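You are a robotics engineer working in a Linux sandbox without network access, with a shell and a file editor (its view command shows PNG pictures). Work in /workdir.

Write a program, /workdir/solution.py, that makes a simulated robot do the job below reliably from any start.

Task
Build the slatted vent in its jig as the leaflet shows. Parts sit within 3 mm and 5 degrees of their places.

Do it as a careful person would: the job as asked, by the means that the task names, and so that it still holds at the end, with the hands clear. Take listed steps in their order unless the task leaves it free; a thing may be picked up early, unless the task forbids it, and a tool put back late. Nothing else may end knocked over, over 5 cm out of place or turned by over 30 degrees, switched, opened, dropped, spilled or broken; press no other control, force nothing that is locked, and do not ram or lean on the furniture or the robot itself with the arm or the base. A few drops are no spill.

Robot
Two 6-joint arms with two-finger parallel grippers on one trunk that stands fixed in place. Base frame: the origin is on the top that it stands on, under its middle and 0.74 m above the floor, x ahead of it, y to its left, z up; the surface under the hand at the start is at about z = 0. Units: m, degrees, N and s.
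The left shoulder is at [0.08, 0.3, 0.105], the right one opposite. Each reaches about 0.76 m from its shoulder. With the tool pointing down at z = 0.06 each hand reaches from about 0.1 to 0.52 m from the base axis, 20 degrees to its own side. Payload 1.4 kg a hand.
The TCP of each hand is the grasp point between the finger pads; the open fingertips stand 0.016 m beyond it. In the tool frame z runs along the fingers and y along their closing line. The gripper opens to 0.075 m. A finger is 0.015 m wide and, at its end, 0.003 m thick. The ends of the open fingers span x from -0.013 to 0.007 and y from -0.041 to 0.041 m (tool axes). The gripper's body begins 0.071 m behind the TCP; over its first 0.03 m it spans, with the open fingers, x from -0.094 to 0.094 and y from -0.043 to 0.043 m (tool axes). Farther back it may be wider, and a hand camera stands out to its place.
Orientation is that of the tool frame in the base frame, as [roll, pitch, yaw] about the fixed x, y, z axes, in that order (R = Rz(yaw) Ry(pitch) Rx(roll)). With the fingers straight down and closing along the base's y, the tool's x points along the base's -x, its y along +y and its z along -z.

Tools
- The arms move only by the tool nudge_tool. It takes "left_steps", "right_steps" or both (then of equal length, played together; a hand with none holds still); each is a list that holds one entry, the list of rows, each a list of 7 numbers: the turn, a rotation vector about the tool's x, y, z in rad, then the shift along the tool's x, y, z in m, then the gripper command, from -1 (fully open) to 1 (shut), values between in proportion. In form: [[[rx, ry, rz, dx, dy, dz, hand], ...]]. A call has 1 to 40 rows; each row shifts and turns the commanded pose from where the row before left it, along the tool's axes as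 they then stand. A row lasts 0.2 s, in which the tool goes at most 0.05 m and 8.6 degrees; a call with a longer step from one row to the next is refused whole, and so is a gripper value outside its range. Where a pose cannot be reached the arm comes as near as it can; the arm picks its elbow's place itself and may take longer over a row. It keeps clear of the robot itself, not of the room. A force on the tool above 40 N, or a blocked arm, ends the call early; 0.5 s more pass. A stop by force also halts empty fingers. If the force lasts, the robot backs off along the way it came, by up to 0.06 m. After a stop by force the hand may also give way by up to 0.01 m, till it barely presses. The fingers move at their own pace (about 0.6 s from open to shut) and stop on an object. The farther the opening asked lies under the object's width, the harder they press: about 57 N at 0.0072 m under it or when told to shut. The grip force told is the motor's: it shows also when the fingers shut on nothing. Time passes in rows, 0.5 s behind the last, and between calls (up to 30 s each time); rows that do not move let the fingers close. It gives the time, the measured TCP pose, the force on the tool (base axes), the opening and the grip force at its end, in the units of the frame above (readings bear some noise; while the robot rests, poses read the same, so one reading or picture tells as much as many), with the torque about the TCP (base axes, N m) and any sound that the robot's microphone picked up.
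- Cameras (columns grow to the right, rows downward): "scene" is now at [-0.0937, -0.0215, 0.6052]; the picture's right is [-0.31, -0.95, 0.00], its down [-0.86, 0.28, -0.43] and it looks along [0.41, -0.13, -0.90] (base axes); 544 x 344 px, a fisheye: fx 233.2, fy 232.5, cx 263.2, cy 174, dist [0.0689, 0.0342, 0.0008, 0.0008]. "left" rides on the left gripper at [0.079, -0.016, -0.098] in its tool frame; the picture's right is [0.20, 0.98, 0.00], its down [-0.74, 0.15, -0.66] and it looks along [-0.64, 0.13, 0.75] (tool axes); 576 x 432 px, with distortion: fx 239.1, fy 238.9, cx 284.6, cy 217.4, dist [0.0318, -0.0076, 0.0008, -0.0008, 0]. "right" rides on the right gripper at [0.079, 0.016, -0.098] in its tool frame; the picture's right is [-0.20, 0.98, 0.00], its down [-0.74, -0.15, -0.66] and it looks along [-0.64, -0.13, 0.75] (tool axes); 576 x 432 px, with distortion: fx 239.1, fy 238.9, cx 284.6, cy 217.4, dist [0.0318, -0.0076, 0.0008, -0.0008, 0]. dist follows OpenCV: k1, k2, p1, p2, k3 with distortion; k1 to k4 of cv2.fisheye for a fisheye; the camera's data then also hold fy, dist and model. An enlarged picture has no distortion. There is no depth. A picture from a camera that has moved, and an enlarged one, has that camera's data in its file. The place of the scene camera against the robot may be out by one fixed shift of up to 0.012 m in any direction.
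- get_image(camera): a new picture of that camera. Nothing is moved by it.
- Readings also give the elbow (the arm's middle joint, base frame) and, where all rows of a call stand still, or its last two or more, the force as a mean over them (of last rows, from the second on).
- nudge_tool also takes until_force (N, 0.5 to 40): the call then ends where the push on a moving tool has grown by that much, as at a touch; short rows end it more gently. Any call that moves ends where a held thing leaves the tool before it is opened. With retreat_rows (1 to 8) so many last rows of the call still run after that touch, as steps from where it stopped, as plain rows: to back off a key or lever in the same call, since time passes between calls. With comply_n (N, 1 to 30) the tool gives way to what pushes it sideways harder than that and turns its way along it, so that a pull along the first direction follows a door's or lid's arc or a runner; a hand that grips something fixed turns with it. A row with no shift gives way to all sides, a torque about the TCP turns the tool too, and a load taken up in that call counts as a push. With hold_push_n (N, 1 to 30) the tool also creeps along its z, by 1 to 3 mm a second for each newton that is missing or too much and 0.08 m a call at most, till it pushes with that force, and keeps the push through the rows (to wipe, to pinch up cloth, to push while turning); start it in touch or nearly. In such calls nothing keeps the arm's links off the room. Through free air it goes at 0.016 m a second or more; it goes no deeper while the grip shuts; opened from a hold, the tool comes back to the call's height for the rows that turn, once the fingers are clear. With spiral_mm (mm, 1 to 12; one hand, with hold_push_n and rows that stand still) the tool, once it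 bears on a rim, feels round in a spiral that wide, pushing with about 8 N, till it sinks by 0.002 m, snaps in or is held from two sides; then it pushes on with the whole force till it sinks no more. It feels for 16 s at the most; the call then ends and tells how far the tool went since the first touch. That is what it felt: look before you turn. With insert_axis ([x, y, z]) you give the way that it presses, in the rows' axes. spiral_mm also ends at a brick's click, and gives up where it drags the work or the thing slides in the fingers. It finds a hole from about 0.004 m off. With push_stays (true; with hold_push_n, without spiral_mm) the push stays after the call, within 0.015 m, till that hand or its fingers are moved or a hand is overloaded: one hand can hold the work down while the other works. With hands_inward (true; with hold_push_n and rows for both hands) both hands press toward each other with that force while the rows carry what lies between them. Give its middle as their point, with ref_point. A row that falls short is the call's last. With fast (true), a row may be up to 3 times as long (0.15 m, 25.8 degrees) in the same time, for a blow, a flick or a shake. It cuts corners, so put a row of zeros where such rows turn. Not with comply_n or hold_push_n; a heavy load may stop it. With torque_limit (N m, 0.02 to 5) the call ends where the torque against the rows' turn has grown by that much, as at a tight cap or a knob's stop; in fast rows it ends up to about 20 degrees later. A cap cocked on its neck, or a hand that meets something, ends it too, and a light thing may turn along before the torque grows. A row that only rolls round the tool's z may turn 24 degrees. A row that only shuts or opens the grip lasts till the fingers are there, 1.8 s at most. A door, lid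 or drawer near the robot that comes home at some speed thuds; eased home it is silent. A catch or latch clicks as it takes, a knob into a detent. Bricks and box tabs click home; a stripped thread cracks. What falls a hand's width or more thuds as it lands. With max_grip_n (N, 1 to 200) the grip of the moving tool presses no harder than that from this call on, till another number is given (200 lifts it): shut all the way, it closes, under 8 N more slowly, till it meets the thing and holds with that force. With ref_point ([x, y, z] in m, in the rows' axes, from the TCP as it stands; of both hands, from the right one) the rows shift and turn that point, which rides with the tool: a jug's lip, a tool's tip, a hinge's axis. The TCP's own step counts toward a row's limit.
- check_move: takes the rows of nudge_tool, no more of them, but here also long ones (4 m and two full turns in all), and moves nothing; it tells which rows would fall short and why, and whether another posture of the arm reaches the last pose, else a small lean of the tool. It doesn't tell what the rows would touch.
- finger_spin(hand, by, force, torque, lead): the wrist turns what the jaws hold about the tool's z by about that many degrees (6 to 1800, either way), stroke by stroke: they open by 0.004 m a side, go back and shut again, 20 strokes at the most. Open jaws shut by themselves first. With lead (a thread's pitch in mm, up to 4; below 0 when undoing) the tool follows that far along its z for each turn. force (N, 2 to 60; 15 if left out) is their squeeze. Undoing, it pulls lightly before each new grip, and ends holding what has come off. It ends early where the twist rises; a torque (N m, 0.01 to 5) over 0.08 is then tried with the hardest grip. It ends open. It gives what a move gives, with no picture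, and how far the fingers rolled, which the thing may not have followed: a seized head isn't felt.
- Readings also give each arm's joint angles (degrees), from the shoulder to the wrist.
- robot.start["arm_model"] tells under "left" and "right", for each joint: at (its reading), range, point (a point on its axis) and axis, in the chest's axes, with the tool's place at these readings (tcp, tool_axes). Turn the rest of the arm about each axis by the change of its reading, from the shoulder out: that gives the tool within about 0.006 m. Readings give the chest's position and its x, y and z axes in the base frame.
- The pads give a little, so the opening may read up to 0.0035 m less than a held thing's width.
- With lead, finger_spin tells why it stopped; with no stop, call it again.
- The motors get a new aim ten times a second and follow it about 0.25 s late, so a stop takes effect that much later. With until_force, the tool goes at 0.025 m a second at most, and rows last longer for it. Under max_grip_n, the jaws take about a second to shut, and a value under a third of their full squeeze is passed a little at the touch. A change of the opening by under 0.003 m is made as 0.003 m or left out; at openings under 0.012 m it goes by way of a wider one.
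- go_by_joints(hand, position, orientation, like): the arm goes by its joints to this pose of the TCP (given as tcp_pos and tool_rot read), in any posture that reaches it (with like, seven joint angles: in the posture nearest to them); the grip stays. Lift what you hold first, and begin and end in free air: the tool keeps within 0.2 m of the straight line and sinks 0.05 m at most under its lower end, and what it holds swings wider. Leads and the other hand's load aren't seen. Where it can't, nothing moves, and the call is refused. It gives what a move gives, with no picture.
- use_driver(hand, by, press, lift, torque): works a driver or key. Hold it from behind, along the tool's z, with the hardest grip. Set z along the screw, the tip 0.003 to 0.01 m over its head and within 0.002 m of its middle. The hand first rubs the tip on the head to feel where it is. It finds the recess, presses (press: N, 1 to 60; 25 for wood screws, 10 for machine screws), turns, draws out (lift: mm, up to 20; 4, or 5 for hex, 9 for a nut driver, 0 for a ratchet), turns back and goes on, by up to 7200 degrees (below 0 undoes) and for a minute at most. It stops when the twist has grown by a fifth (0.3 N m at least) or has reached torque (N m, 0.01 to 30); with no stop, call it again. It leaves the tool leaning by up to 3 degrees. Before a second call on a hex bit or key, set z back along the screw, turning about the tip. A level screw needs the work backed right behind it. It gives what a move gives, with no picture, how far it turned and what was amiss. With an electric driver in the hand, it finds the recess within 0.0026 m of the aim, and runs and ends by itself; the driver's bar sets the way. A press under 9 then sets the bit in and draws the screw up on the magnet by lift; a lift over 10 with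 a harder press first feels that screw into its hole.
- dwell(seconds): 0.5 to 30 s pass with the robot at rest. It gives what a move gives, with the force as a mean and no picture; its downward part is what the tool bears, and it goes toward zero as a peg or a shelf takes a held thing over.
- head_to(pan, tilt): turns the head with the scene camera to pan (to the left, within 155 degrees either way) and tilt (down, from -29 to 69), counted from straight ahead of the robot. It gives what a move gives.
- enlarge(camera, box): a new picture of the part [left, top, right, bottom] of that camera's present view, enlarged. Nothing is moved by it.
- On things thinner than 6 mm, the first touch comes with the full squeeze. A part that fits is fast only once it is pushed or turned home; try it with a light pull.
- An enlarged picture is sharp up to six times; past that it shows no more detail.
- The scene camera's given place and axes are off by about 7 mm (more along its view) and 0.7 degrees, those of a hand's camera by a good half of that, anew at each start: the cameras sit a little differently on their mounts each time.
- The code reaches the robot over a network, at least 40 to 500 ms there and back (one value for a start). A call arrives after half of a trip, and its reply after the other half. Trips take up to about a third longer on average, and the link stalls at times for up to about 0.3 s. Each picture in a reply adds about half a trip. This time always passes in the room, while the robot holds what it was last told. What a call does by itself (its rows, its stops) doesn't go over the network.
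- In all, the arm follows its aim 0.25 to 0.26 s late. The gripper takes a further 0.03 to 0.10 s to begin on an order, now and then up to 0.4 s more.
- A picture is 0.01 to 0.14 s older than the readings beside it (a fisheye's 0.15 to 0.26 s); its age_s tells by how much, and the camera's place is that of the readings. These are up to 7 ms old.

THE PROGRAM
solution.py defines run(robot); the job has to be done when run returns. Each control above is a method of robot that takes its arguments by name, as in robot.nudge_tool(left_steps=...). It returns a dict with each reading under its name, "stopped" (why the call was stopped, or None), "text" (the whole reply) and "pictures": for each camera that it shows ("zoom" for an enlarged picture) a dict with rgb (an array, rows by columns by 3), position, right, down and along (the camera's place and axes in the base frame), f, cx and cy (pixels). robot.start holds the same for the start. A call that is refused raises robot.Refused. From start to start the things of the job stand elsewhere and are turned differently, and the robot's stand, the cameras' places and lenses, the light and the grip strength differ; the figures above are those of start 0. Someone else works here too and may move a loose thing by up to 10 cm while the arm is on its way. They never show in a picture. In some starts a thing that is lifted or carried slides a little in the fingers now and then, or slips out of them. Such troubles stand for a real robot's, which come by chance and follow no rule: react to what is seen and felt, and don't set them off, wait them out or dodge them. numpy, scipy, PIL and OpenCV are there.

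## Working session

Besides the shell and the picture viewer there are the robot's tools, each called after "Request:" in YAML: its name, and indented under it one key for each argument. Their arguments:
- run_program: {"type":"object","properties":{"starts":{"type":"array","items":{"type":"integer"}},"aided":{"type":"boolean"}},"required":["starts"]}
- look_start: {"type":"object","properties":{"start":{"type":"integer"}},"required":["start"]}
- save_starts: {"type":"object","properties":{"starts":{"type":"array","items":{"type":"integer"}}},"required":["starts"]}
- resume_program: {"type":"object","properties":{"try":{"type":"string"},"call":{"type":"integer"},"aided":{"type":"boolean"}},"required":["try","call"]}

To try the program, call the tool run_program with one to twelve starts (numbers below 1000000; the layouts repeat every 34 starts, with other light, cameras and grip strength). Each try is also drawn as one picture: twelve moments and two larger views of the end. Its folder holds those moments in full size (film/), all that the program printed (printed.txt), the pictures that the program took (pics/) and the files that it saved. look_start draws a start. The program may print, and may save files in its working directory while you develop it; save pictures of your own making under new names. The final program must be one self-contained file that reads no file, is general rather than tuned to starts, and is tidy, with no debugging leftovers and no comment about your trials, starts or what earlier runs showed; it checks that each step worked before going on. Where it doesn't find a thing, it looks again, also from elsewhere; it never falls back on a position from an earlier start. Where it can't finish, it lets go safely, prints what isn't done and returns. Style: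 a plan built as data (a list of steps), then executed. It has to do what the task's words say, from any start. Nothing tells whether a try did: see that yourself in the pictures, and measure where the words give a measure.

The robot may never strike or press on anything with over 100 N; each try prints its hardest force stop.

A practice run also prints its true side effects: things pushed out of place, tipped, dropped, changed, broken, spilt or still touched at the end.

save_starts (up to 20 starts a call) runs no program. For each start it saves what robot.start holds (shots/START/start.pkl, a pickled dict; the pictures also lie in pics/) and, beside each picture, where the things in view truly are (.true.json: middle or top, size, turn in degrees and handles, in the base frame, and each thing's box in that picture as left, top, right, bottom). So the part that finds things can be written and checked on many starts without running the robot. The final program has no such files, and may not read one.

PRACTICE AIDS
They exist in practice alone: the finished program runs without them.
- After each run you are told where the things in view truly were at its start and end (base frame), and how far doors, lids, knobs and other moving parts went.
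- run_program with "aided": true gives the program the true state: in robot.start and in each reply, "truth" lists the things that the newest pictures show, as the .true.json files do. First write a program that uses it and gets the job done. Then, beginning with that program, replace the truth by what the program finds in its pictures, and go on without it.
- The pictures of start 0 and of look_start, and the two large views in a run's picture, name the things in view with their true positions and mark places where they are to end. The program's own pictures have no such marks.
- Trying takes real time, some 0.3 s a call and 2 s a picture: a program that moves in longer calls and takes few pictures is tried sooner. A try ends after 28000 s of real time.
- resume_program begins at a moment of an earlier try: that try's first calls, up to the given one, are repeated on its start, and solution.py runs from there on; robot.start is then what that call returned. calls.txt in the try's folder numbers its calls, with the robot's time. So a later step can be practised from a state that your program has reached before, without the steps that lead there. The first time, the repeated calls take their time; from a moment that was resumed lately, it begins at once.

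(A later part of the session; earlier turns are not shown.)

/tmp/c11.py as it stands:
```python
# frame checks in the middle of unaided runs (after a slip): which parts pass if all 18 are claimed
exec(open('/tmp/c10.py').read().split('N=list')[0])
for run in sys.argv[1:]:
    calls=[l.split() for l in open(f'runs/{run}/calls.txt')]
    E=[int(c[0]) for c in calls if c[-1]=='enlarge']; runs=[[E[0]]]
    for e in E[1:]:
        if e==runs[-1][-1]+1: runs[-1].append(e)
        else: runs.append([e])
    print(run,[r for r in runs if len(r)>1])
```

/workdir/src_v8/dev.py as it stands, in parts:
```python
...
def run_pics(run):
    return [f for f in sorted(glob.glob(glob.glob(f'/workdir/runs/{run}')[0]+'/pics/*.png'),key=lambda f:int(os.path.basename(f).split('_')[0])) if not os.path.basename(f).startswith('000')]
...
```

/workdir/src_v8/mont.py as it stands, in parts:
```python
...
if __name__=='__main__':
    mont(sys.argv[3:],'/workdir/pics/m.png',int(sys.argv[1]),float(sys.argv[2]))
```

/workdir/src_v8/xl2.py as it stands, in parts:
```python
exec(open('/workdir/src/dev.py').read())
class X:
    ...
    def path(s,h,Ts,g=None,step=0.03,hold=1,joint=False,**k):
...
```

Request:
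run_program:
  starts: [67,79,80,81,82,83,84,85,86,87,88,89]
  aided: false

```text
start 67: the program ran to its end; ended at 1855 s after 939 calls; force stops 0; side effects: none; picture: runs/033_start67/film.png
truly, at the start (base frame, m): near jamb middle [0.346, 0.261, 0.023], turned 1.0 degrees; end board middle [0.466, 0.172, 0.023], turned 26.0 degrees; long facing middle [0.381, 0.365, 0.006], turned -5.0 degrees; short facing middle [0.496, -0.238, 0.006], turned -163.0 degrees; far jamb middle [0.317, 0.304, 0.023], turned 2.0 degrees; end board middle [0.529, 0.07, 0.023], turned 1.0 degrees; long facing middle [0.274, 0.519, 0.006], turned -164.0 degrees; short facing middle [0.373, -0.445, 0.006], turned 102.0 degrees; cedar slat middle [0.288, -0.167, 0.028], turned -90.0 degrees; cedar slat middle [0.288, -0.205, 0.028], turned -90.0 degrees; cedar slat middle [0.288, -0.243, 0.028], turned -90.0 degrees; cedar slat middle [0.288, -0.281, 0.028], turned -90.0 degrees; cedar slat middle [0.288, -0.319, 0.028], turned -90.0 degrees; cedar slat middle [0.288, -0.357, 0.028], turned -90.0 degrees; dowel middle [0.465, -0.061, 0.022], turned -90.0 degrees; dowel middle [0.465, -0.099, 0.022], turned -90.0 degrees
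truly, at the end (base frame, m): near jamb middle [0.243, 0.05, 0.035], turned -90.0 degrees; end board middle [0.312, 0.172, 0.035], turned 90.0 degrees; long facing middle [0.38, 0.051, 0.064], turned -90.0 degrees; short facing middle [0.311, -0.087, 0.064], turned -90.0 degrees; far jamb middle [0.381, 0.05, 0.035], turned -90.0 degrees; end board middle [0.312, -0.072, 0.035], turned 90.0 degrees; long facing middle [0.242, 0.05, 0.064], turned 90.0 degrees; short facing middle [0.311, 0.187, 0.064], turned -90.0 degrees; cedar slat middle [0.312, 0.135, 0.038], turned -90.0 degrees; cedar slat middle [0.312, 0.101, 0.038], turned -90.0 degrees; cedar slat middle [0.312, 0.067, 0.038], turned -90.0 degrees; cedar slat middle [0.311, 0.033, 0.038], turned -90.0 degrees; cedar slat middle [0.311, -0.001, 0.038], turned -90.0 degrees; cedar slat middle [0.312, -0.035, 0.038], turned -90.0 degrees; dowel middle [0.243, 0.186, 0.055], turned -11.0 degrees; dowel middle [0.381, 0.187, 0.055], turned -34.0 degrees
Setback: the near right dowel does not go in.
The vent is built.

start 79: the program ran to its end; ended at 1507 s after 734 calls; force stops 0; side effects: none; picture: runs/033_start79/film.png
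truly, at the start (base frame, m): near jamb middle [0.312, 0.204, 0.023], turned -10.0 degrees; end board middle [0.539, 0.028, 0.023], turned -179.0 degrees; long facing middle [0.376, 0.321, 0.006], turned -3.0 degrees; short facing middle [0.407, -0.34, 0.006], turned -1.0 degrees; far jamb middle [0.381, 0.263, 0.023], turned 0.0 degrees; end board middle [0.5, 0.142, 0.023], turned -4.0 degrees; long facing middle [0.359, 0.415, 0.006], turned -10.0 degrees; short facing middle [0.54, -0.382, 0.006], turned 3.0 degrees; cedar slat middle [0.288, -0.217, 0.028], turned -90.0 degrees; cedar slat middle [0.288, -0.255, 0.028], turned -90.0 degrees; cedar slat middle [0.288, -0.293, 0.028], turned -90.0 degrees; cedar slat middle [0.288, -0.331, 0.028], turned -90.0 degrees; cedar slat middle [0.288, -0.369, 0.028], turned -90.0 degrees; cedar slat middle [0.288, -0.407, 0.028], turned -90.0 degrees; dowel middle [0.465, -0.035, 0.022], turned -90.0 degrees; dowel middle [0.465, -0.073, 0.022], turned -90.0 degrees
truly, at the end (base frame, m): near jamb middle [0.243, 0.0, 0.035], turned -90.0 degrees; end board middle [0.312, -0.122, 0.035], turned -90.0 degrees; long facing middle [0.381, 0.0, 0.064], turned -90.0 degrees; short facing middle [0.311, 0.137, 0.064], turned -90.0 degrees; far jamb middle [0.381, 0.0, 0.035], turned -90.0 degrees; end board middle [0.312, 0.122, 0.035], turned -90.0 degrees; long facing middle [0.242, 0.0, 0.064], turned -90.0 degrees; short facing middle [0.311, -0.138, 0.064], turned 90.0 degrees; cedar slat middle [0.311, 0.085, 0.038], turned -90.0 degrees; cedar slat middle [0.311, 0.051, 0.038], turned -90.0 degrees; cedar slat middle [0.311, 0.017, 0.038], turned -90.0 degrees; cedar slat middle [0.312, -0.017, 0.038], turned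 -90.0 degrees; cedar slat middle [0.312, -0.051, 0.038], turned -90.0 degrees; cedar slat middle [0.312, -0.085, 0.038], turned -90.0 degrees; dowel middle [0.242, 0.136, 0.055], turned -37.0 degrees; dowel middle [0.381, 0.137, 0.055], turned -45.0 degrees
The vent is built.

start 80: the program ran to its end; ended at 1738 s after 1005 calls; force stops 0; side effects: none; picture: runs/033_start80/film.png
truly, at the start (base frame, m): near jamb middle [0.284, 0.094, 0.023], turned 1.0 degrees; end board middle [0.465, -0.004, 0.023], turned -4.0 degrees; long facing middle [0.365, 0.223, 0.006], turned 1.0 degrees; short facing middle [0.3, -0.646, 0.006], turned -140.0 degrees; far jamb middle [0.245, 0.16, 0.023], turned 5.0 degrees; end board middle [0.521, -0.057, 0.023], turned -1.0 degrees; long facing middle [0.288, 0.319, 0.006], turned 10.0 degrees; short facing middle [0.47, -0.481, 0.006], turned 36.0 degrees; cedar slat middle [0.288, -0.317, 0.028], turned -90.0 degrees; cedar slat middle [0.288, -0.355, 0.028], turned -90.0 degrees; cedar slat middle [0.288, -0.393, 0.028], turned -90.0 degrees; cedar slat middle [0.288, -0.431, 0.028], turned -90.0 degrees; cedar slat middle [0.288, -0.469, 0.028], turned -90.0 degrees; cedar slat middle [0.288, -0.507, 0.028], turned -90.0 degrees; dowel middle [0.465, -0.135, 0.022], turned -90.0 degrees; dowel middle [0.465, -0.173, 0.022], turned -90.0 degrees
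truly, at the end (base frame, m): near jamb middle [0.243, -0.1, 0.035], turned -90.0 degrees; end board middle [0.312, 0.022, 0.035], turned -90.0 degrees; long facing middle [0.382, -0.101, 0.064], turned -90.0 degrees; short facing middle [0.311, -0.238, 0.064], turned -90.0 degrees; far jamb middle [0.381, -0.1, 0.035], turned -90.0 degrees; end board middle [0.313, -0.222, 0.035], turned 90.0 degrees; long facing middle [0.243, -0.101, 0.064], turned -90.0 degrees; short facing middle [0.313, 0.036, 0.064], turned 90.0 degrees; cedar slat middle [0.312, -0.016, 0.038], turned -90.0 degrees; cedar slat middle [0.312, -0.05, 0.038], turned -90.0 degrees; cedar slat middle [0.312, -0.084, 0.038], turned -90.0 degrees; cedar slat middle [0.313, -0.118, 0.038], turned -90.0 degrees; cedar slat middle [0.313, -0.152, 0.038], turned -90.0 degrees; cedar slat middle [0.313, -0.186, 0.038], turned -90.0 degrees; dowel middle [0.243, 0.036, 0.055], turned 101.0 degrees; dowel middle [0.381, 0.036, 0.055], turned -34.0 degrees
Setback: the short facing is not to be seen in the right hand.
Setback: the short facing is not to be seen in the left hand.
Setback: the right short facing does not go in.
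The vent is built.

start 81: the program ran to its end; ended at 1233 s after 719 calls; force stops 0; side effects: none; picture: runs/033_start81/film.png
truly, at the start (base frame, m): near jamb middle [0.281, 0.217, 0.023], turned 2.0 degrees; end board middle [0.435, 0.11, 0.023], turned -1.0 degrees; long facing middle [0.386, 0.32, 0.006], turned -2.0 degrees; short facing middle [0.289, -0.508, 0.006], turned -110.0 degrees; far jamb middle [0.359, 0.265, 0.023], turned -2.0 degrees; end board middle [0.484, 0.127, 0.023], turned 15.0 degrees; long facing middle [0.345, 0.386, 0.006], turned -1.0 degrees; short facing middle [0.491, -0.303, 0.006], turned -87.0 degrees; cedar slat middle [0.288, -0.217, 0.028], turned -90.0 degrees; cedar slat middle [0.288, -0.255, 0.028], turned -90.0 degrees; cedar slat middle [0.288, -0.293, 0.028], turned -90.0 degrees; cedar slat middle [0.288, -0.331, 0.028], turned -90.0 degrees; cedar slat middle [0.288, -0.369, 0.028], turned -90.0 degrees; cedar slat middle [0.288, -0.407, 0.028], turned -90.0 degrees; dowel middle [0.465, -0.073, 0.022], turned -90.0 degrees; dowel middle [0.465, -0.111, 0.022], turned -90.0 degrees
truly, at the end (base frame, m): near jamb middle [0.243, 0.0, 0.035], turned -90.0 degrees; end board middle [0.312, 0.122, 0.035], turned 90.0 degrees; long facing middle [0.381, -0.001, 0.064], turned -90.0 degrees; short facing middle [0.312, 0.137, 0.064], turned 90.0 degrees; far jamb middle [0.381, 0.0, 0.035], turned -90.0 degrees; end board middle [0.312, -0.122, 0.035], turned 90.0 degrees; long facing middle [0.243, -0.001, 0.064], turned -90.0 degrees; short facing middle [0.312, -0.138, 0.064], turned -90.0 degrees; cedar slat middle [0.311, 0.084, 0.038], turned -90.0 degrees; cedar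 slat middle [0.311, 0.05, 0.038], turned -90.0 degrees; cedar slat middle [0.311, 0.016, 0.038], turned -90.0 degrees; cedar slat middle [0.312, -0.018, 0.038], turned -90.0 degrees; cedar slat middle [0.312, -0.052, 0.038], turned -90.0 degrees; cedar slat middle [0.312, -0.086, 0.038], turned -90.0 degrees; dowel middle [0.242, 0.136, 0.055], turned -34.0 degrees; dowel middle [0.382, 0.136, 0.055], turned -101.0 degrees
The vent is built.

start 82: the program ran to its end; ended at 1110 s after 686 calls; force stops 0; side effects: none; picture: runs/033_start82/film.png
truly, at the start (base frame, m): near jamb middle [0.345, 0.197, 0.023], turned -1.0 degrees; end board middle [0.443, 0.077, 0.023], turned 176.0 degrees; long facing middle [0.407, 0.33, 0.006], turned 1.0 degrees; short facing middle [0.426, -0.276, 0.006], turned -1.0 degrees; far jamb middle [0.329, 0.273, 0.023], turned 1.0 degrees; end board middle [0.493, 0.1, 0.023], turned -4.0 degrees; long facing middle [0.32, 0.458, 0.006], turned 151.0 degrees; short facing middle [0.537, -0.403, 0.006], turned -12.0 degrees; cedar slat middle [0.288, -0.217, 0.028], turned -90.0 degrees; cedar slat middle [0.288, -0.255, 0.028], turned -90.0 degrees; cedar slat middle [0.288, -0.293, 0.028], turned -90.0 degrees; cedar slat middle [0.288, -0.331, 0.028], turned -90.0 degrees; cedar slat middle [0.288, -0.369, 0.028], turned -90.0 degrees; cedar slat middle [0.288, -0.407, 0.028], turned -90.0 degrees; dowel middle [0.465, -0.073, 0.022], turned -90.0 degrees; dowel middle [0.465, -0.111, 0.022], turned -90.0 degrees
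truly, at the end (base frame, m): near jamb middle [0.243, 0.0, 0.035], turned -90.0 degrees; end board middle [0.312, -0.122, 0.035], turned -90.0 degrees; long facing middle [0.381, 0.0, 0.064], turned -90.0 degrees; short facing middle [0.313, 0.137, 0.064], turned -90.0 degrees; far jamb middle [0.381, 0.0, 0.035], turned -90.0 degrees; end board middle [0.312, 0.122, 0.035], turned -90.0 degrees; long facing middle [0.242, 0.0, 0.064], turned 90.0 degrees; short facing middle [0.31, -0.138, 0.064], turned 90.0 degrees; cedar slat middle [0.312, 0.084, 0.038], turned -90.0 degrees; cedar slat middle [0.312, 0.05, 0.038], turned -90.0 degrees; cedar slat middle [0.312, 0.016, 0.038], turned -90.0 degrees; cedar slat middle [0.312, -0.018, 0.038], turned -90.0 degrees; cedar slat middle [0.312, -0.052, 0.038], turned -90.0 degrees; cedar slat middle [0.312, -0.086, 0.038], turned -90.0 degrees; dowel middle [0.243, 0.136, 0.055], turned -34.0 degrees; dowel middle [0.381, 0.136, 0.055], turned -101.0 degrees
The vent is built.

start 83: the program ran to its end; ended at 1392 s after 858 calls; force stops 0; side effects: none; picture: runs/033_start83/film.png
truly, at the start (base frame, m): near jamb middle [0.32, 0.216, 0.023], turned 3.0 degrees; end board middle [0.447, 0.111, 0.023], turned 4.0 degrees; long facing middle [0.273, 0.365, 0.006], turned -3.0 degrees; short facing middle [0.416, -0.341, 0.006], turned -5.0 degrees; far jamb middle [0.365, 0.26, 0.023], turned 0.0 degrees; end board middle [0.487, 0.088, 0.023], turned -7.0 degrees; long facing middle [0.424, 0.476, 0.006], turned 178.0 degrees; short facing middle [0.492, -0.34, 0.006], turned -2.0 degrees; cedar slat middle [0.288, -0.217, 0.028], turned -90.0 degrees; cedar slat middle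 [0.288, -0.255, 0.028], turned -90.0 degrees; cedar slat middle [0.288, -0.293, 0.028], turned -90.0 degrees; cedar slat middle [0.288, -0.331, 0.028], turned -90.0 degrees; cedar slat middle [0.288, -0.369, 0.028], turned -90.0 degrees; cedar slat middle [0.288, -0.407, 0.028], turned -90.0 degrees; dowel middle [0.465, -0.073, 0.022], turned -90.0 degrees; dowel middle [0.465, -0.111, 0.022], turned -90.0 degrees
truly, at the end (base frame, m): near jamb middle [0.243, 0.0, 0.035], turned -90.0 degrees; end board middle [0.312, 0.122, 0.035], turned 90.0 degrees; long facing middle [0.381, 0.001, 0.064], turned -90.0 degrees; short facing middle [0.312, 0.138, 0.064], turned -90.0 degrees; far jamb middle [0.381, 0.0, 0.035], turned -90.0 degrees; end board middle [0.312, -0.122, 0.035], turned 90.0 degrees; long facing middle [0.242, 0.0, 0.064], turned 90.0 degrees; short facing middle [0.312, -0.136, 0.064], turned -90.0 degrees; cedar slat middle [0.311, 0.085, 0.038], turned -90.0 degrees; cedar slat middle [0.311, 0.051, 0.038], turned -90.0 degrees; cedar slat middle [0.311, 0.017, 0.038], turned -90.0 degrees; cedar slat middle [0.311, -0.017, 0.038], turned -90.0 degrees; cedar slat middle [0.312, -0.051, 0.038], turned -90.0 degrees; cedar slat middle [0.312, -0.085, 0.038], turned -90.0 degrees; dowel middle [0.381, 0.137, 0.055], turned -42.0 degrees; dowel middle [0.242, 0.136, 0.055], turned -11.0 degrees
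Setback: the short facing is not where it was.
The vent is built.

start 84: the program ran to its end; ended at 1467 s after 901 calls; force stops 0; side effects: none; picture: runs/033_start84/film.png
truly, at the start (base frame, m): near jamb middle [0.326, 0.278, 0.023], turned 19.0 degrees; end board middle [0.465, 0.135, 0.023], turned 4.0 degrees; long facing middle [0.479, 0.38, 0.006], turned 178.0 degrees; short facing middle [0.41, -0.378, 0.006], turned -172.0 degrees; far jamb middle [0.355, 0.533, 0.023], turned -173.0 degrees; end board middle [0.512, 0.121, 0.023], turned 1.0 degrees; long facing middle [0.351, 0.445, 0.006], turned 2.0 degrees; short facing middle [0.511, -0.272, 0.006], turned -14.0 degrees; cedar slat middle [0.288, -0.167, 0.028], turned -90.0 degrees; cedar slat middle [0.288, -0.205, 0.028], turned -90.0 degrees; cedar slat middle [0.288, -0.243, 0.028], turned -90.0 degrees; cedar slat middle [0.288, -0.281, 0.028], turned -90.0 degrees; cedar slat middle [0.288, -0.319, 0.028], turned -90.0 degrees; cedar slat middle [0.288, -0.357, 0.028], turned -90.0 degrees; dowel middle [0.465, -0.061, 0.022], turned -90.0 degrees; dowel middle [0.465, -0.099, 0.022], turned -90.0 degrees
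truly, at the end (base frame, m): near jamb middle [0.243, 0.05, 0.035], turned -90.0 degrees; end board middle [0.312, 0.172, 0.035], turned -90.0 degrees; long facing middle [0.381, 0.05, 0.064], turned 90.0 degrees; short facing middle [0.312, 0.187, 0.064], turned 90.0 degrees; far jamb middle [0.381, 0.05, 0.035], turned -90.0 degrees; end board middle [0.312, -0.072, 0.035], turned 90.0 degrees; long facing middle [0.242, 0.051, 0.064], turned -90.0 degrees; short facing middle [0.311, -0.087, 0.064], turned 90.0 degrees; cedar slat middle [0.312, 0.135, 0.038], turned -90.0 degrees; cedar slat middle [0.312, 0.101, 0.038], turned -90.0 degrees; cedar slat middle [0.312, 0.067, 0.038], turned -90.0 degrees; cedar slat middle [0.312, 0.033, 0.038], turned -90.0 degrees; cedar slat middle [0.312, -0.001, 0.038], turned -90.0 degrees; cedar slat middle [0.312, -0.035, 0.038], turned -90.0 degrees; dowel middle [0.243, 0.186, 0.055], turned -11.0 degrees; dowel middle [0.381, 0.186, 0.055], turned -34.0 degrees
The vent is built.

start 85: the program ran to its end; ended at 1206 s after 747 calls; force stops 0; side effects: none; picture: runs/033_start85/film.png
truly, at the start (base frame, m): near jamb middle [0.386, 0.208, 0.023], turned 0.0 degrees; end board middle [0.451, 0.106, 0.023], turned 2.0 degrees; long facing middle [0.352, 0.32, 0.006], turned 0.0 degrees; short facing middle [0.451, -0.335, 0.006], turned 8.0 degrees; far jamb middle [0.361, 0.261, 0.023], turned -2.0 degrees; end board middle [0.538, 0.032, 0.023], turned 1.0 degrees; long facing middle [0.249, 0.489, 0.006], turned 135.0 degrees; short facing middle [0.564, -0.362, 0.006], turned -179.0 degrees; cedar slat middle [0.288, -0.217, 0.028], turned -90.0 degrees; cedar slat middle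 [0.288, -0.255, 0.028], turned -90.0 degrees; cedar slat middle [0.288, -0.293, 0.028], turned -90.0 degrees; cedar slat middle [0.288, -0.331, 0.028], turned -90.0 degrees; cedar slat middle [0.288, -0.369, 0.028], turned -90.0 degrees; cedar slat middle [0.288, -0.407, 0.028], turned -90.0 degrees; dowel middle [0.465, -0.073, 0.022], turned -90.0 degrees; dowel middle [0.465, -0.111, 0.022], turned -90.0 degrees
truly, at the end (base frame, m): near jamb middle [0.243, 0.0, 0.035], turned -90.0 degrees; end board middle [0.312, 0.122, 0.035], turned 90.0 degrees; long facing middle [0.381, 0.0, 0.064], turned -90.0 degrees; short facing middle [0.313, 0.137, 0.064], turned 90.0 degrees; far jamb middle [0.381, 0.0, 0.035], turned -90.0 degrees; end board middle [0.312, -0.122, 0.035], turned 90.0 degrees; long facing middle [0.242, 0.0, 0.064], turned 90.0 degrees; short facing middle [0.312, -0.138, 0.064], turned -90.0 degrees; cedar slat middle [0.312, 0.085, 0.038], turned -90.0 degrees; cedar slat middle [0.311, 0.051, 0.038], turned -90.0 degrees; cedar slat middle [0.311, 0.017, 0.038], turned -90.0 degrees; cedar slat middle [0.311, -0.017, 0.038], turned -90.0 degrees; cedar slat middle [0.311, -0.051, 0.038], turned -90.0 degrees; cedar slat middle [0.312, -0.085, 0.038], turned -90.0 degrees; dowel middle [0.243, 0.136, 0.055], turned -11.0 degrees; dowel middle [0.381, 0.137, 0.055], turned -101.0 degrees
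The vent is built.

start 86: the program ran to its end; ended at 1226 s after 754 calls; force stops 0; side effects: none; picture: runs/033_start86/film.png
truly, at the start (base frame, m): near jamb middle [0.348, 0.177, 0.023], turned 7.0 degrees; end board middle [0.462, 0.025, 0.023], turned -13.0 degrees; long facing middle [0.326, 0.453, 0.006], turned -24.0 degrees; short facing middle [0.417, -0.387, 0.006], turned -11.0 degrees; far jamb middle [0.329, 0.245, 0.023], turned 4.0 degrees; end board middle [0.514, 0.016, 0.023], turned -178.0 degrees; long facing middle [0.3, 0.318, 0.006], turned 1.0 degrees; short facing middle [0.565, -0.35, 0.006], turned 8.0 degrees; cedar slat middle [0.288, -0.267, 0.028], turned -90.0 degrees; cedar slat middle [0.288, -0.305, 0.028], turned -90.0 degrees; cedar slat middle [0.288, -0.343, 0.028], turned -90.0 degrees; cedar slat middle [0.288, -0.381, 0.028], turned -90.0 degrees; cedar slat middle [0.288, -0.419, 0.028], turned -90.0 degrees; cedar slat middle [0.288, -0.457, 0.028], turned -90.0 degrees; dowel middle [0.465, -0.085, 0.022], turned -90.0 degrees; dowel middle [0.465, -0.123, 0.022], turned -90.0 degrees
truly, at the end (base frame, m): near jamb middle [0.243, -0.05, 0.035], turned -90.0 degrees; end board middle [0.312, 0.072, 0.035], turned -90.0 degrees; long facing middle [0.242, -0.05, 0.064], turned -90.0 degrees; short facing middle [0.313, 0.087, 0.064], turned 90.0 degrees; far jamb middle [0.381, -0.05, 0.035], turned -90.0 degrees; end board middle [0.311, -0.172, 0.035], turned 90.0 degrees; long facing middle [0.381, -0.05, 0.064], turned -90.0 degrees; short facing middle [0.311, -0.188, 0.064], turned -90.0 degrees; cedar slat middle [0.312, 0.035, 0.038], turned -90.0 degrees; cedar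 slat middle [0.312, 0.001, 0.038], turned -90.0 degrees; cedar slat middle [0.311, -0.033, 0.038], turned -90.0 degrees; cedar slat middle [0.311, -0.067, 0.038], turned -90.0 degrees; cedar slat middle [0.311, -0.101, 0.038], turned -90.0 degrees; cedar slat middle [0.312, -0.135, 0.038], turned -90.0 degrees; dowel middle [0.381, 0.086, 0.055], turned -57.0 degrees; dowel middle [0.243, 0.086, 0.055], turned -34.0 degrees
Setback: the short facing is not where it was.
The vent is built.

start 87: the program ran to its end; ended at 1597 s after 758 calls; force stops 0; side effects: none; picture: runs/033_start87/film.png
truly, at the start (base frame, m): near jamb middle [0.288, 0.138, 0.023], turned -3.0 degrees; end board middle [0.534, 0.019, 0.023], turned 179.0 degrees; long facing middle [0.403, 0.258, 0.006], turned 1.0 degrees; short facing middle [0.44, -0.394, 0.006], turned -17.0 degrees; far jamb middle [0.269, 0.202, 0.023], turned -3.0 degrees; end board middle [0.48, 0.001, 0.023], turned 19.0 degrees; long facing middle [0.487, 0.393, 0.006], turned -156.0 degrees; short facing middle [0.522, -0.302, 0.006], turned 180.0 degrees; cedar slat middle [0.288, -0.267, 0.028], turned -90.0 degrees; cedar slat middle [0.288, -0.305, 0.028], turned -90.0 degrees; cedar slat middle [0.288, -0.343, 0.028], turned -90.0 degrees; cedar slat middle [0.288, -0.381, 0.028], turned -90.0 degrees; cedar slat middle [0.288, -0.419, 0.028], turned -90.0 degrees; cedar slat middle [0.288, -0.457, 0.028], turned -90.0 degrees; dowel middle [0.465, -0.085, 0.022], turned -90.0 degrees; dowel middle [0.465, -0.123, 0.022], turned -90.0 degrees
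truly, at the end (base frame, m): near jamb middle [0.243, -0.05, 0.035], turned -90.0 degrees; end board middle [0.312, -0.172, 0.035], turned 90.0 degrees; long facing middle [0.242, -0.051, 0.064], turned -90.0 degrees; short facing middle [0.312, 0.087, 0.064], turned -90.0 degrees; far jamb middle [0.381, -0.05, 0.035], turned -90.0 degrees; end board middle [0.312, 0.072, 0.035], turned 90.0 degrees; long facing middle [0.381, -0.05, 0.064], turned 90.0 degrees; short facing middle [0.311, -0.188, 0.064], turned 90.0 degrees; cedar slat middle [0.312, 0.035, 0.038], turned -90.0 degrees; cedar slat middle [0.312, 0.001, 0.038], turned -90.0 degrees; cedar slat middle [0.312, -0.033, 0.038], turned -90.0 degrees; cedar slat middle [0.312, -0.067, 0.038], turned -90.0 degrees; cedar slat middle [0.312, -0.101, 0.038], turned -90.0 degrees; cedar slat middle [0.312, -0.135, 0.038], turned -90.0 degrees; dowel middle [0.381, 0.087, 0.055], turned -56.0 degrees; dowel middle [0.243, 0.086, 0.055], turned -34.0 degrees
The vent is built.

start 88: the program ran to its end; ended at 1513 s after 758 calls; force stops 0; side effects: none; picture: runs/033_start88/film.png
truly, at the start (base frame, m): near jamb middle [0.227, 0.097, 0.023], turned 1.0 degrees; end board middle [0.446, 0.041, 0.023], turned -9.0 degrees; long facing middle [0.372, 0.226, 0.006], turned 180.0 degrees; short facing middle [0.457, -0.396, 0.006], turned 165.0 degrees; far jamb middle [0.365, 0.16, 0.023], turned 0.0 degrees; end board middle [0.509, -0.057, 0.023], turned -164.0 degrees; long facing middle [0.33, 0.34, 0.006], turned 5.0 degrees; short facing middle [0.551, -0.464, 0.006], turned -14.0 degrees; cedar slat middle [0.288, -0.317, 0.028], turned -90.0 degrees; cedar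 slat middle [0.288, -0.355, 0.028], turned -90.0 degrees; cedar slat middle [0.288, -0.393, 0.028], turned -90.0 degrees; cedar slat middle [0.288, -0.431, 0.028], turned -90.0 degrees; cedar slat middle [0.288, -0.469, 0.028], turned -90.0 degrees; cedar slat middle [0.288, -0.507, 0.028], turned -90.0 degrees; dowel middle [0.465, -0.135, 0.022], turned -90.0 degrees; dowel middle [0.465, -0.173, 0.022], turned -90.0 degrees
truly, at the end (base frame, m): near jamb middle [0.243, -0.1, 0.035], turned -90.0 degrees; end board middle [0.312, 0.022, 0.035], turned -90.0 degrees; long facing middle [0.242, -0.1, 0.064], turned 90.0 degrees; short facing middle [0.311, 0.037, 0.064], turned 90.0 degrees; far jamb middle [0.381, -0.1, 0.035], turned -90.0 degrees; end board middle [0.311, -0.222, 0.035], turned -90.0 degrees; long facing middle [0.381, -0.099, 0.064], turned -90.0 degrees; short facing middle [0.312, -0.237, 0.064], turned 90.0 degrees; cedar slat middle [0.312, -0.015, 0.038], turned -90.0 degrees; cedar slat middle [0.312, -0.049, 0.038], turned -90.0 degrees; cedar slat middle [0.312, -0.083, 0.038], turned -90.0 degrees; cedar slat middle [0.311, -0.117, 0.038], turned -90.0 degrees; cedar slat middle [0.311, -0.151, 0.038], turned -90.0 degrees; cedar slat middle [0.312, -0.185, 0.038], turned -90.0 degrees; dowel middle [0.243, 0.036, 0.055], turned -56.0 degrees; dowel middle [0.381, 0.037, 0.055], turned -34.0 degrees
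The vent is built.

start 89: the program ran to its end; ended at 1283 s after 744 calls; force stops 0; side effects: none; picture: runs/033_start89/film.png
truly, at the start (base frame, m): near jamb middle [0.33, 0.203, 0.023], turned -3.0 degrees; end board middle [0.502, 0.054, 0.023], turned 20.0 degrees; long facing middle [0.379, 0.305, 0.006], turned -4.0 degrees; short facing middle [0.41, -0.353, 0.006], turned -3.0 degrees; far jamb middle [0.379, 0.252, 0.023], turned 0.0 degrees; end board middle [0.431, 0.086, 0.023], turned 175.0 degrees; long facing middle [0.356, 0.443, 0.006], turned -167.0 degrees; short facing middle [0.524, -0.366, 0.006], turned -173.0 degrees; cedar slat middle [0.288, -0.217, 0.028], turned -90.0 degrees; cedar slat middle [0.288, -0.255, 0.028], turned -90.0 degrees; cedar slat middle [0.288, -0.293, 0.028], turned -90.0 degrees; cedar slat middle [0.288, -0.331, 0.028], turned -90.0 degrees; cedar slat middle [0.288, -0.369, 0.028], turned -90.0 degrees; cedar slat middle [0.288, -0.407, 0.028], turned -90.0 degrees; dowel middle [0.465, -0.035, 0.022], turned -90.0 degrees; dowel middle [0.465, -0.073, 0.022], turned -90.0 degrees
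truly, at the end (base frame, m): near jamb middle [0.243, 0.0, 0.035], turned -90.0 degrees; end board middle [0.312, -0.122, 0.035], turned 90.0 degrees; long facing middle [0.381, -0.001, 0.064], turned -90.0 degrees; short facing middle [0.312, -0.138, 0.064], turned -90.0 degrees; far jamb middle [0.381, 0.0, 0.035], turned -90.0 degrees; end board middle [0.312, 0.122, 0.035], turned -90.0 degrees; long facing middle [0.242, 0.0, 0.064], turned 90.0 degrees; short facing middle [0.311, 0.137, 0.064], turned -90.0 degrees; cedar slat middle [0.312, 0.085, 0.038], turned -90.0 degrees; cedar slat middle [0.311, 0.051, 0.038], turned -90.0 degrees; cedar slat middle [0.312, 0.017, 0.038], turned -90.0 degrees; cedar slat middle [0.312, -0.017, 0.038], turned -90.0 degrees; cedar slat middle [0.312, -0.051, 0.038], turned -90.0 degrees; cedar slat middle [0.311, -0.085, 0.038], turned -90.0 degrees; dowel middle [0.381, 0.136, 0.055], turned -11.0 degrees; dowel middle [0.381, -0.137, 0.055], turned -79.0 degrees
The vent is built.
```

```bash
cd /workdir; cat > /tmp/endm.py <<'EOF'
exec(open('/workdir/src/dev.py').read())
ims=[]
for d in sorted(glob.glob(f'runs/{sys.argv[1]}_start*'),key=lambda d:int(d.split('start')[1])):
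    f=[f for f in run_pics(os.path.basename(d)) if 'zoom' in f][-1]; im=cv2.imread(f); h,w=im.shape[:2]
    im=cv2.resize(im[int(.2*h):int(.8*h)],(480,288),interpolation=cv2.INTER_AREA); cv2.putText(im,d.split('_')[1],(5,18),0,0.6,(0,255,255),2); ims.append(im)
while len(ims)%3: ims.append(0*ims[0])
cv2.imwrite('pics/m.png',np.vstack([np.hstack(ims[i:i+3]) for i in range(0,len(ims),3)]))
EOF
python3 /tmp/endm.py 033
```

```text
(no output)
```

View /workdir/pics/m.png

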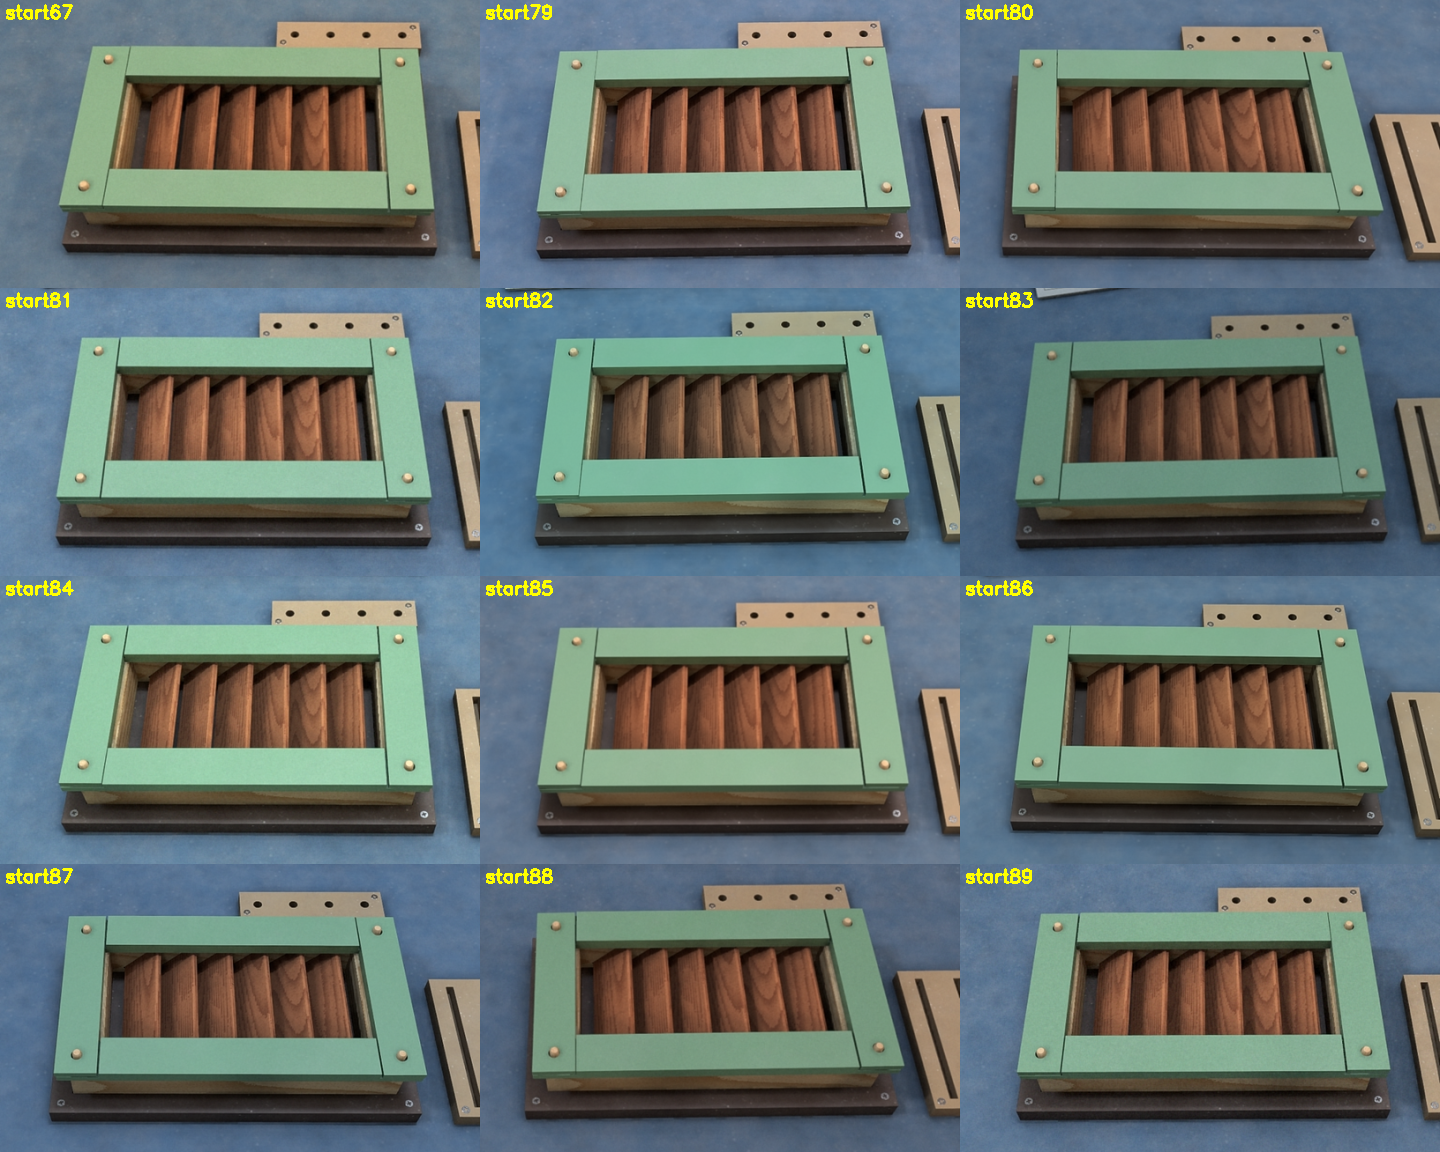

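View /workdir/runs/033_start80/film.png

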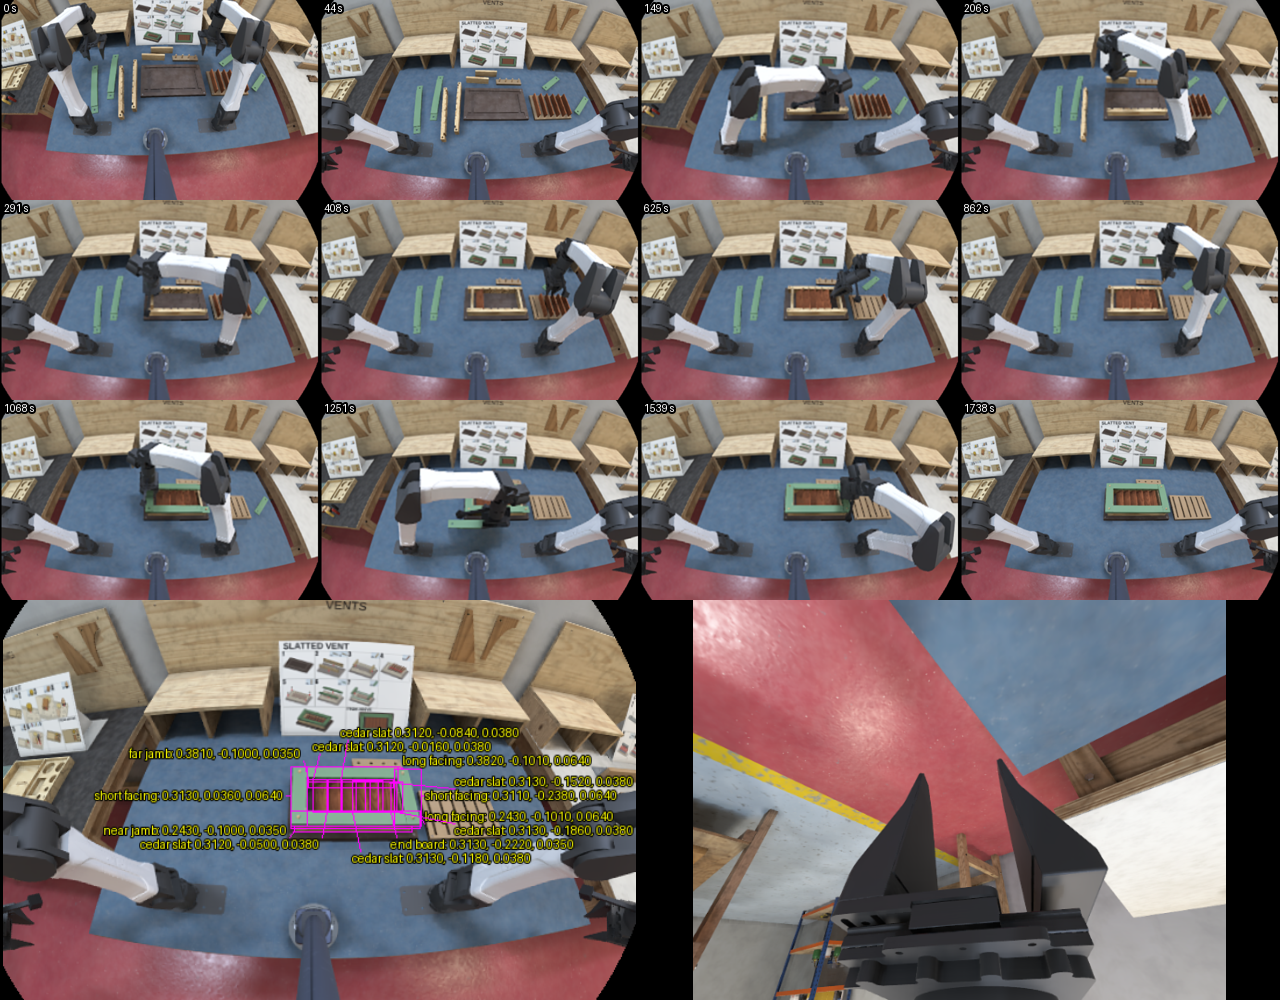

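```bash
cd /workdir; python3 /tmp/c11.py 033_start80 033_start67 033_start83 033_start86; cat /tmp/p1.py; sed -n '655,800p' runs/033_start80/calls.txt | awk '{printf "%s:%s ", $1, substr($4,1,1)}'
```

```text
033_start80 [[20, 21, 22, 23], [725, 726, 727, 728, 729], [765, 766, 767, 768, 769], [773, 774], [903, 904, 905, 906, 907, 908, 909]]
033_start67 [[20, 21, 22, 23], [665, 666, 667, 668, 669, 670]]
033_start83 [[20, 21, 22, 23], [740, 741, 742, 743, 744, 745], [811, 812, 813, 814, 815]]
033_start86 [[20, 21, 22, 23], [636, 637, 638, 639, 640, 641], [701, 702, 703, 704, 705]]
exec(open('/workdir/src/dev.py').read())
run=sys.argv[1]; files=run_pics(run); ims=[]
for c in sys.argv[2:]:
    im=cv2.imread(files[pic_index(run,int(c))]); s=min(520/im.shape[1],390/im.shape[0]); im=cv2.resize(im,None,fx=s,fy=s,interpolation=cv2.INTER_AREA); o=np.zeros((390,520,3),np.uint8); o[:im.shape[0],:im.shape[1]]=im; cv2.putText(o,c,(5,15),0,0.5,(0,255,255),1); ims.append(o)
while len(ims)%3 and len(ims)>3: ims.append(ims[0]*0)
cv2.imwrite('/workdir/pics/m.png',np.vstack([np.hstack(ims[i:i+3]) for i in range(0,len(ims),3)]))
655:n 656:n 657:n 658:n 659:g 660:e 661:n 662:n 663:n 664:g 665:e 666:n 667:n 668:n 669:g 670:e 671:n 672:g 673:n 674:g 675:n 676:g 677:n 678:g 679:n 680:g 681:n 682:g 683:n 684:g 685:n 686:n 687:g 688:n 689:n 690:n 691:g 692:n 693:n 694:n 695:n 696:n 697:n 698:n 699:g 700:n 701:n 702:g 703:e 704:n 705:g 706:e 707:n 708:g 709:e 710:n 711:g 712:e 713:n 714:g 715:e 716:n 717:g 718:e 719:n 720:n 721:n 722:g 723:n 724:n 725:e 726:e 727:e 728:e 729:e 730:n 731:n 732:g 733:n 734:g 735:n 736:g 737:n 738:g 739:n 740:g 741:n 742:g 743:n 744:g 745:n 746:g 747:n 748:n 749:n 750:g 751:n 752:g 753:n 754:n 755:n 756:n 757:n 758:n 759:n 760:n 761:n 762:n 763:n 764:n 765:e 766:e 767:e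 768:e 769:e 770:n 771:n 772:g 773:e 774:e 775:n 776:n 777:n 778:n 779:g 780:n 781:g 782:n 783:g 784:n 785:g 786:n 787:g 788:n 789:g 790:n 791:g 792:n 793:g 794:n 795:g 796:n 797:n 798:g 799:e 800:n 
```

```bash
cd /workdir; python3 /tmp/p1.py 033_start80 684 687 691 746 750 752
```

```text
(no output)
```

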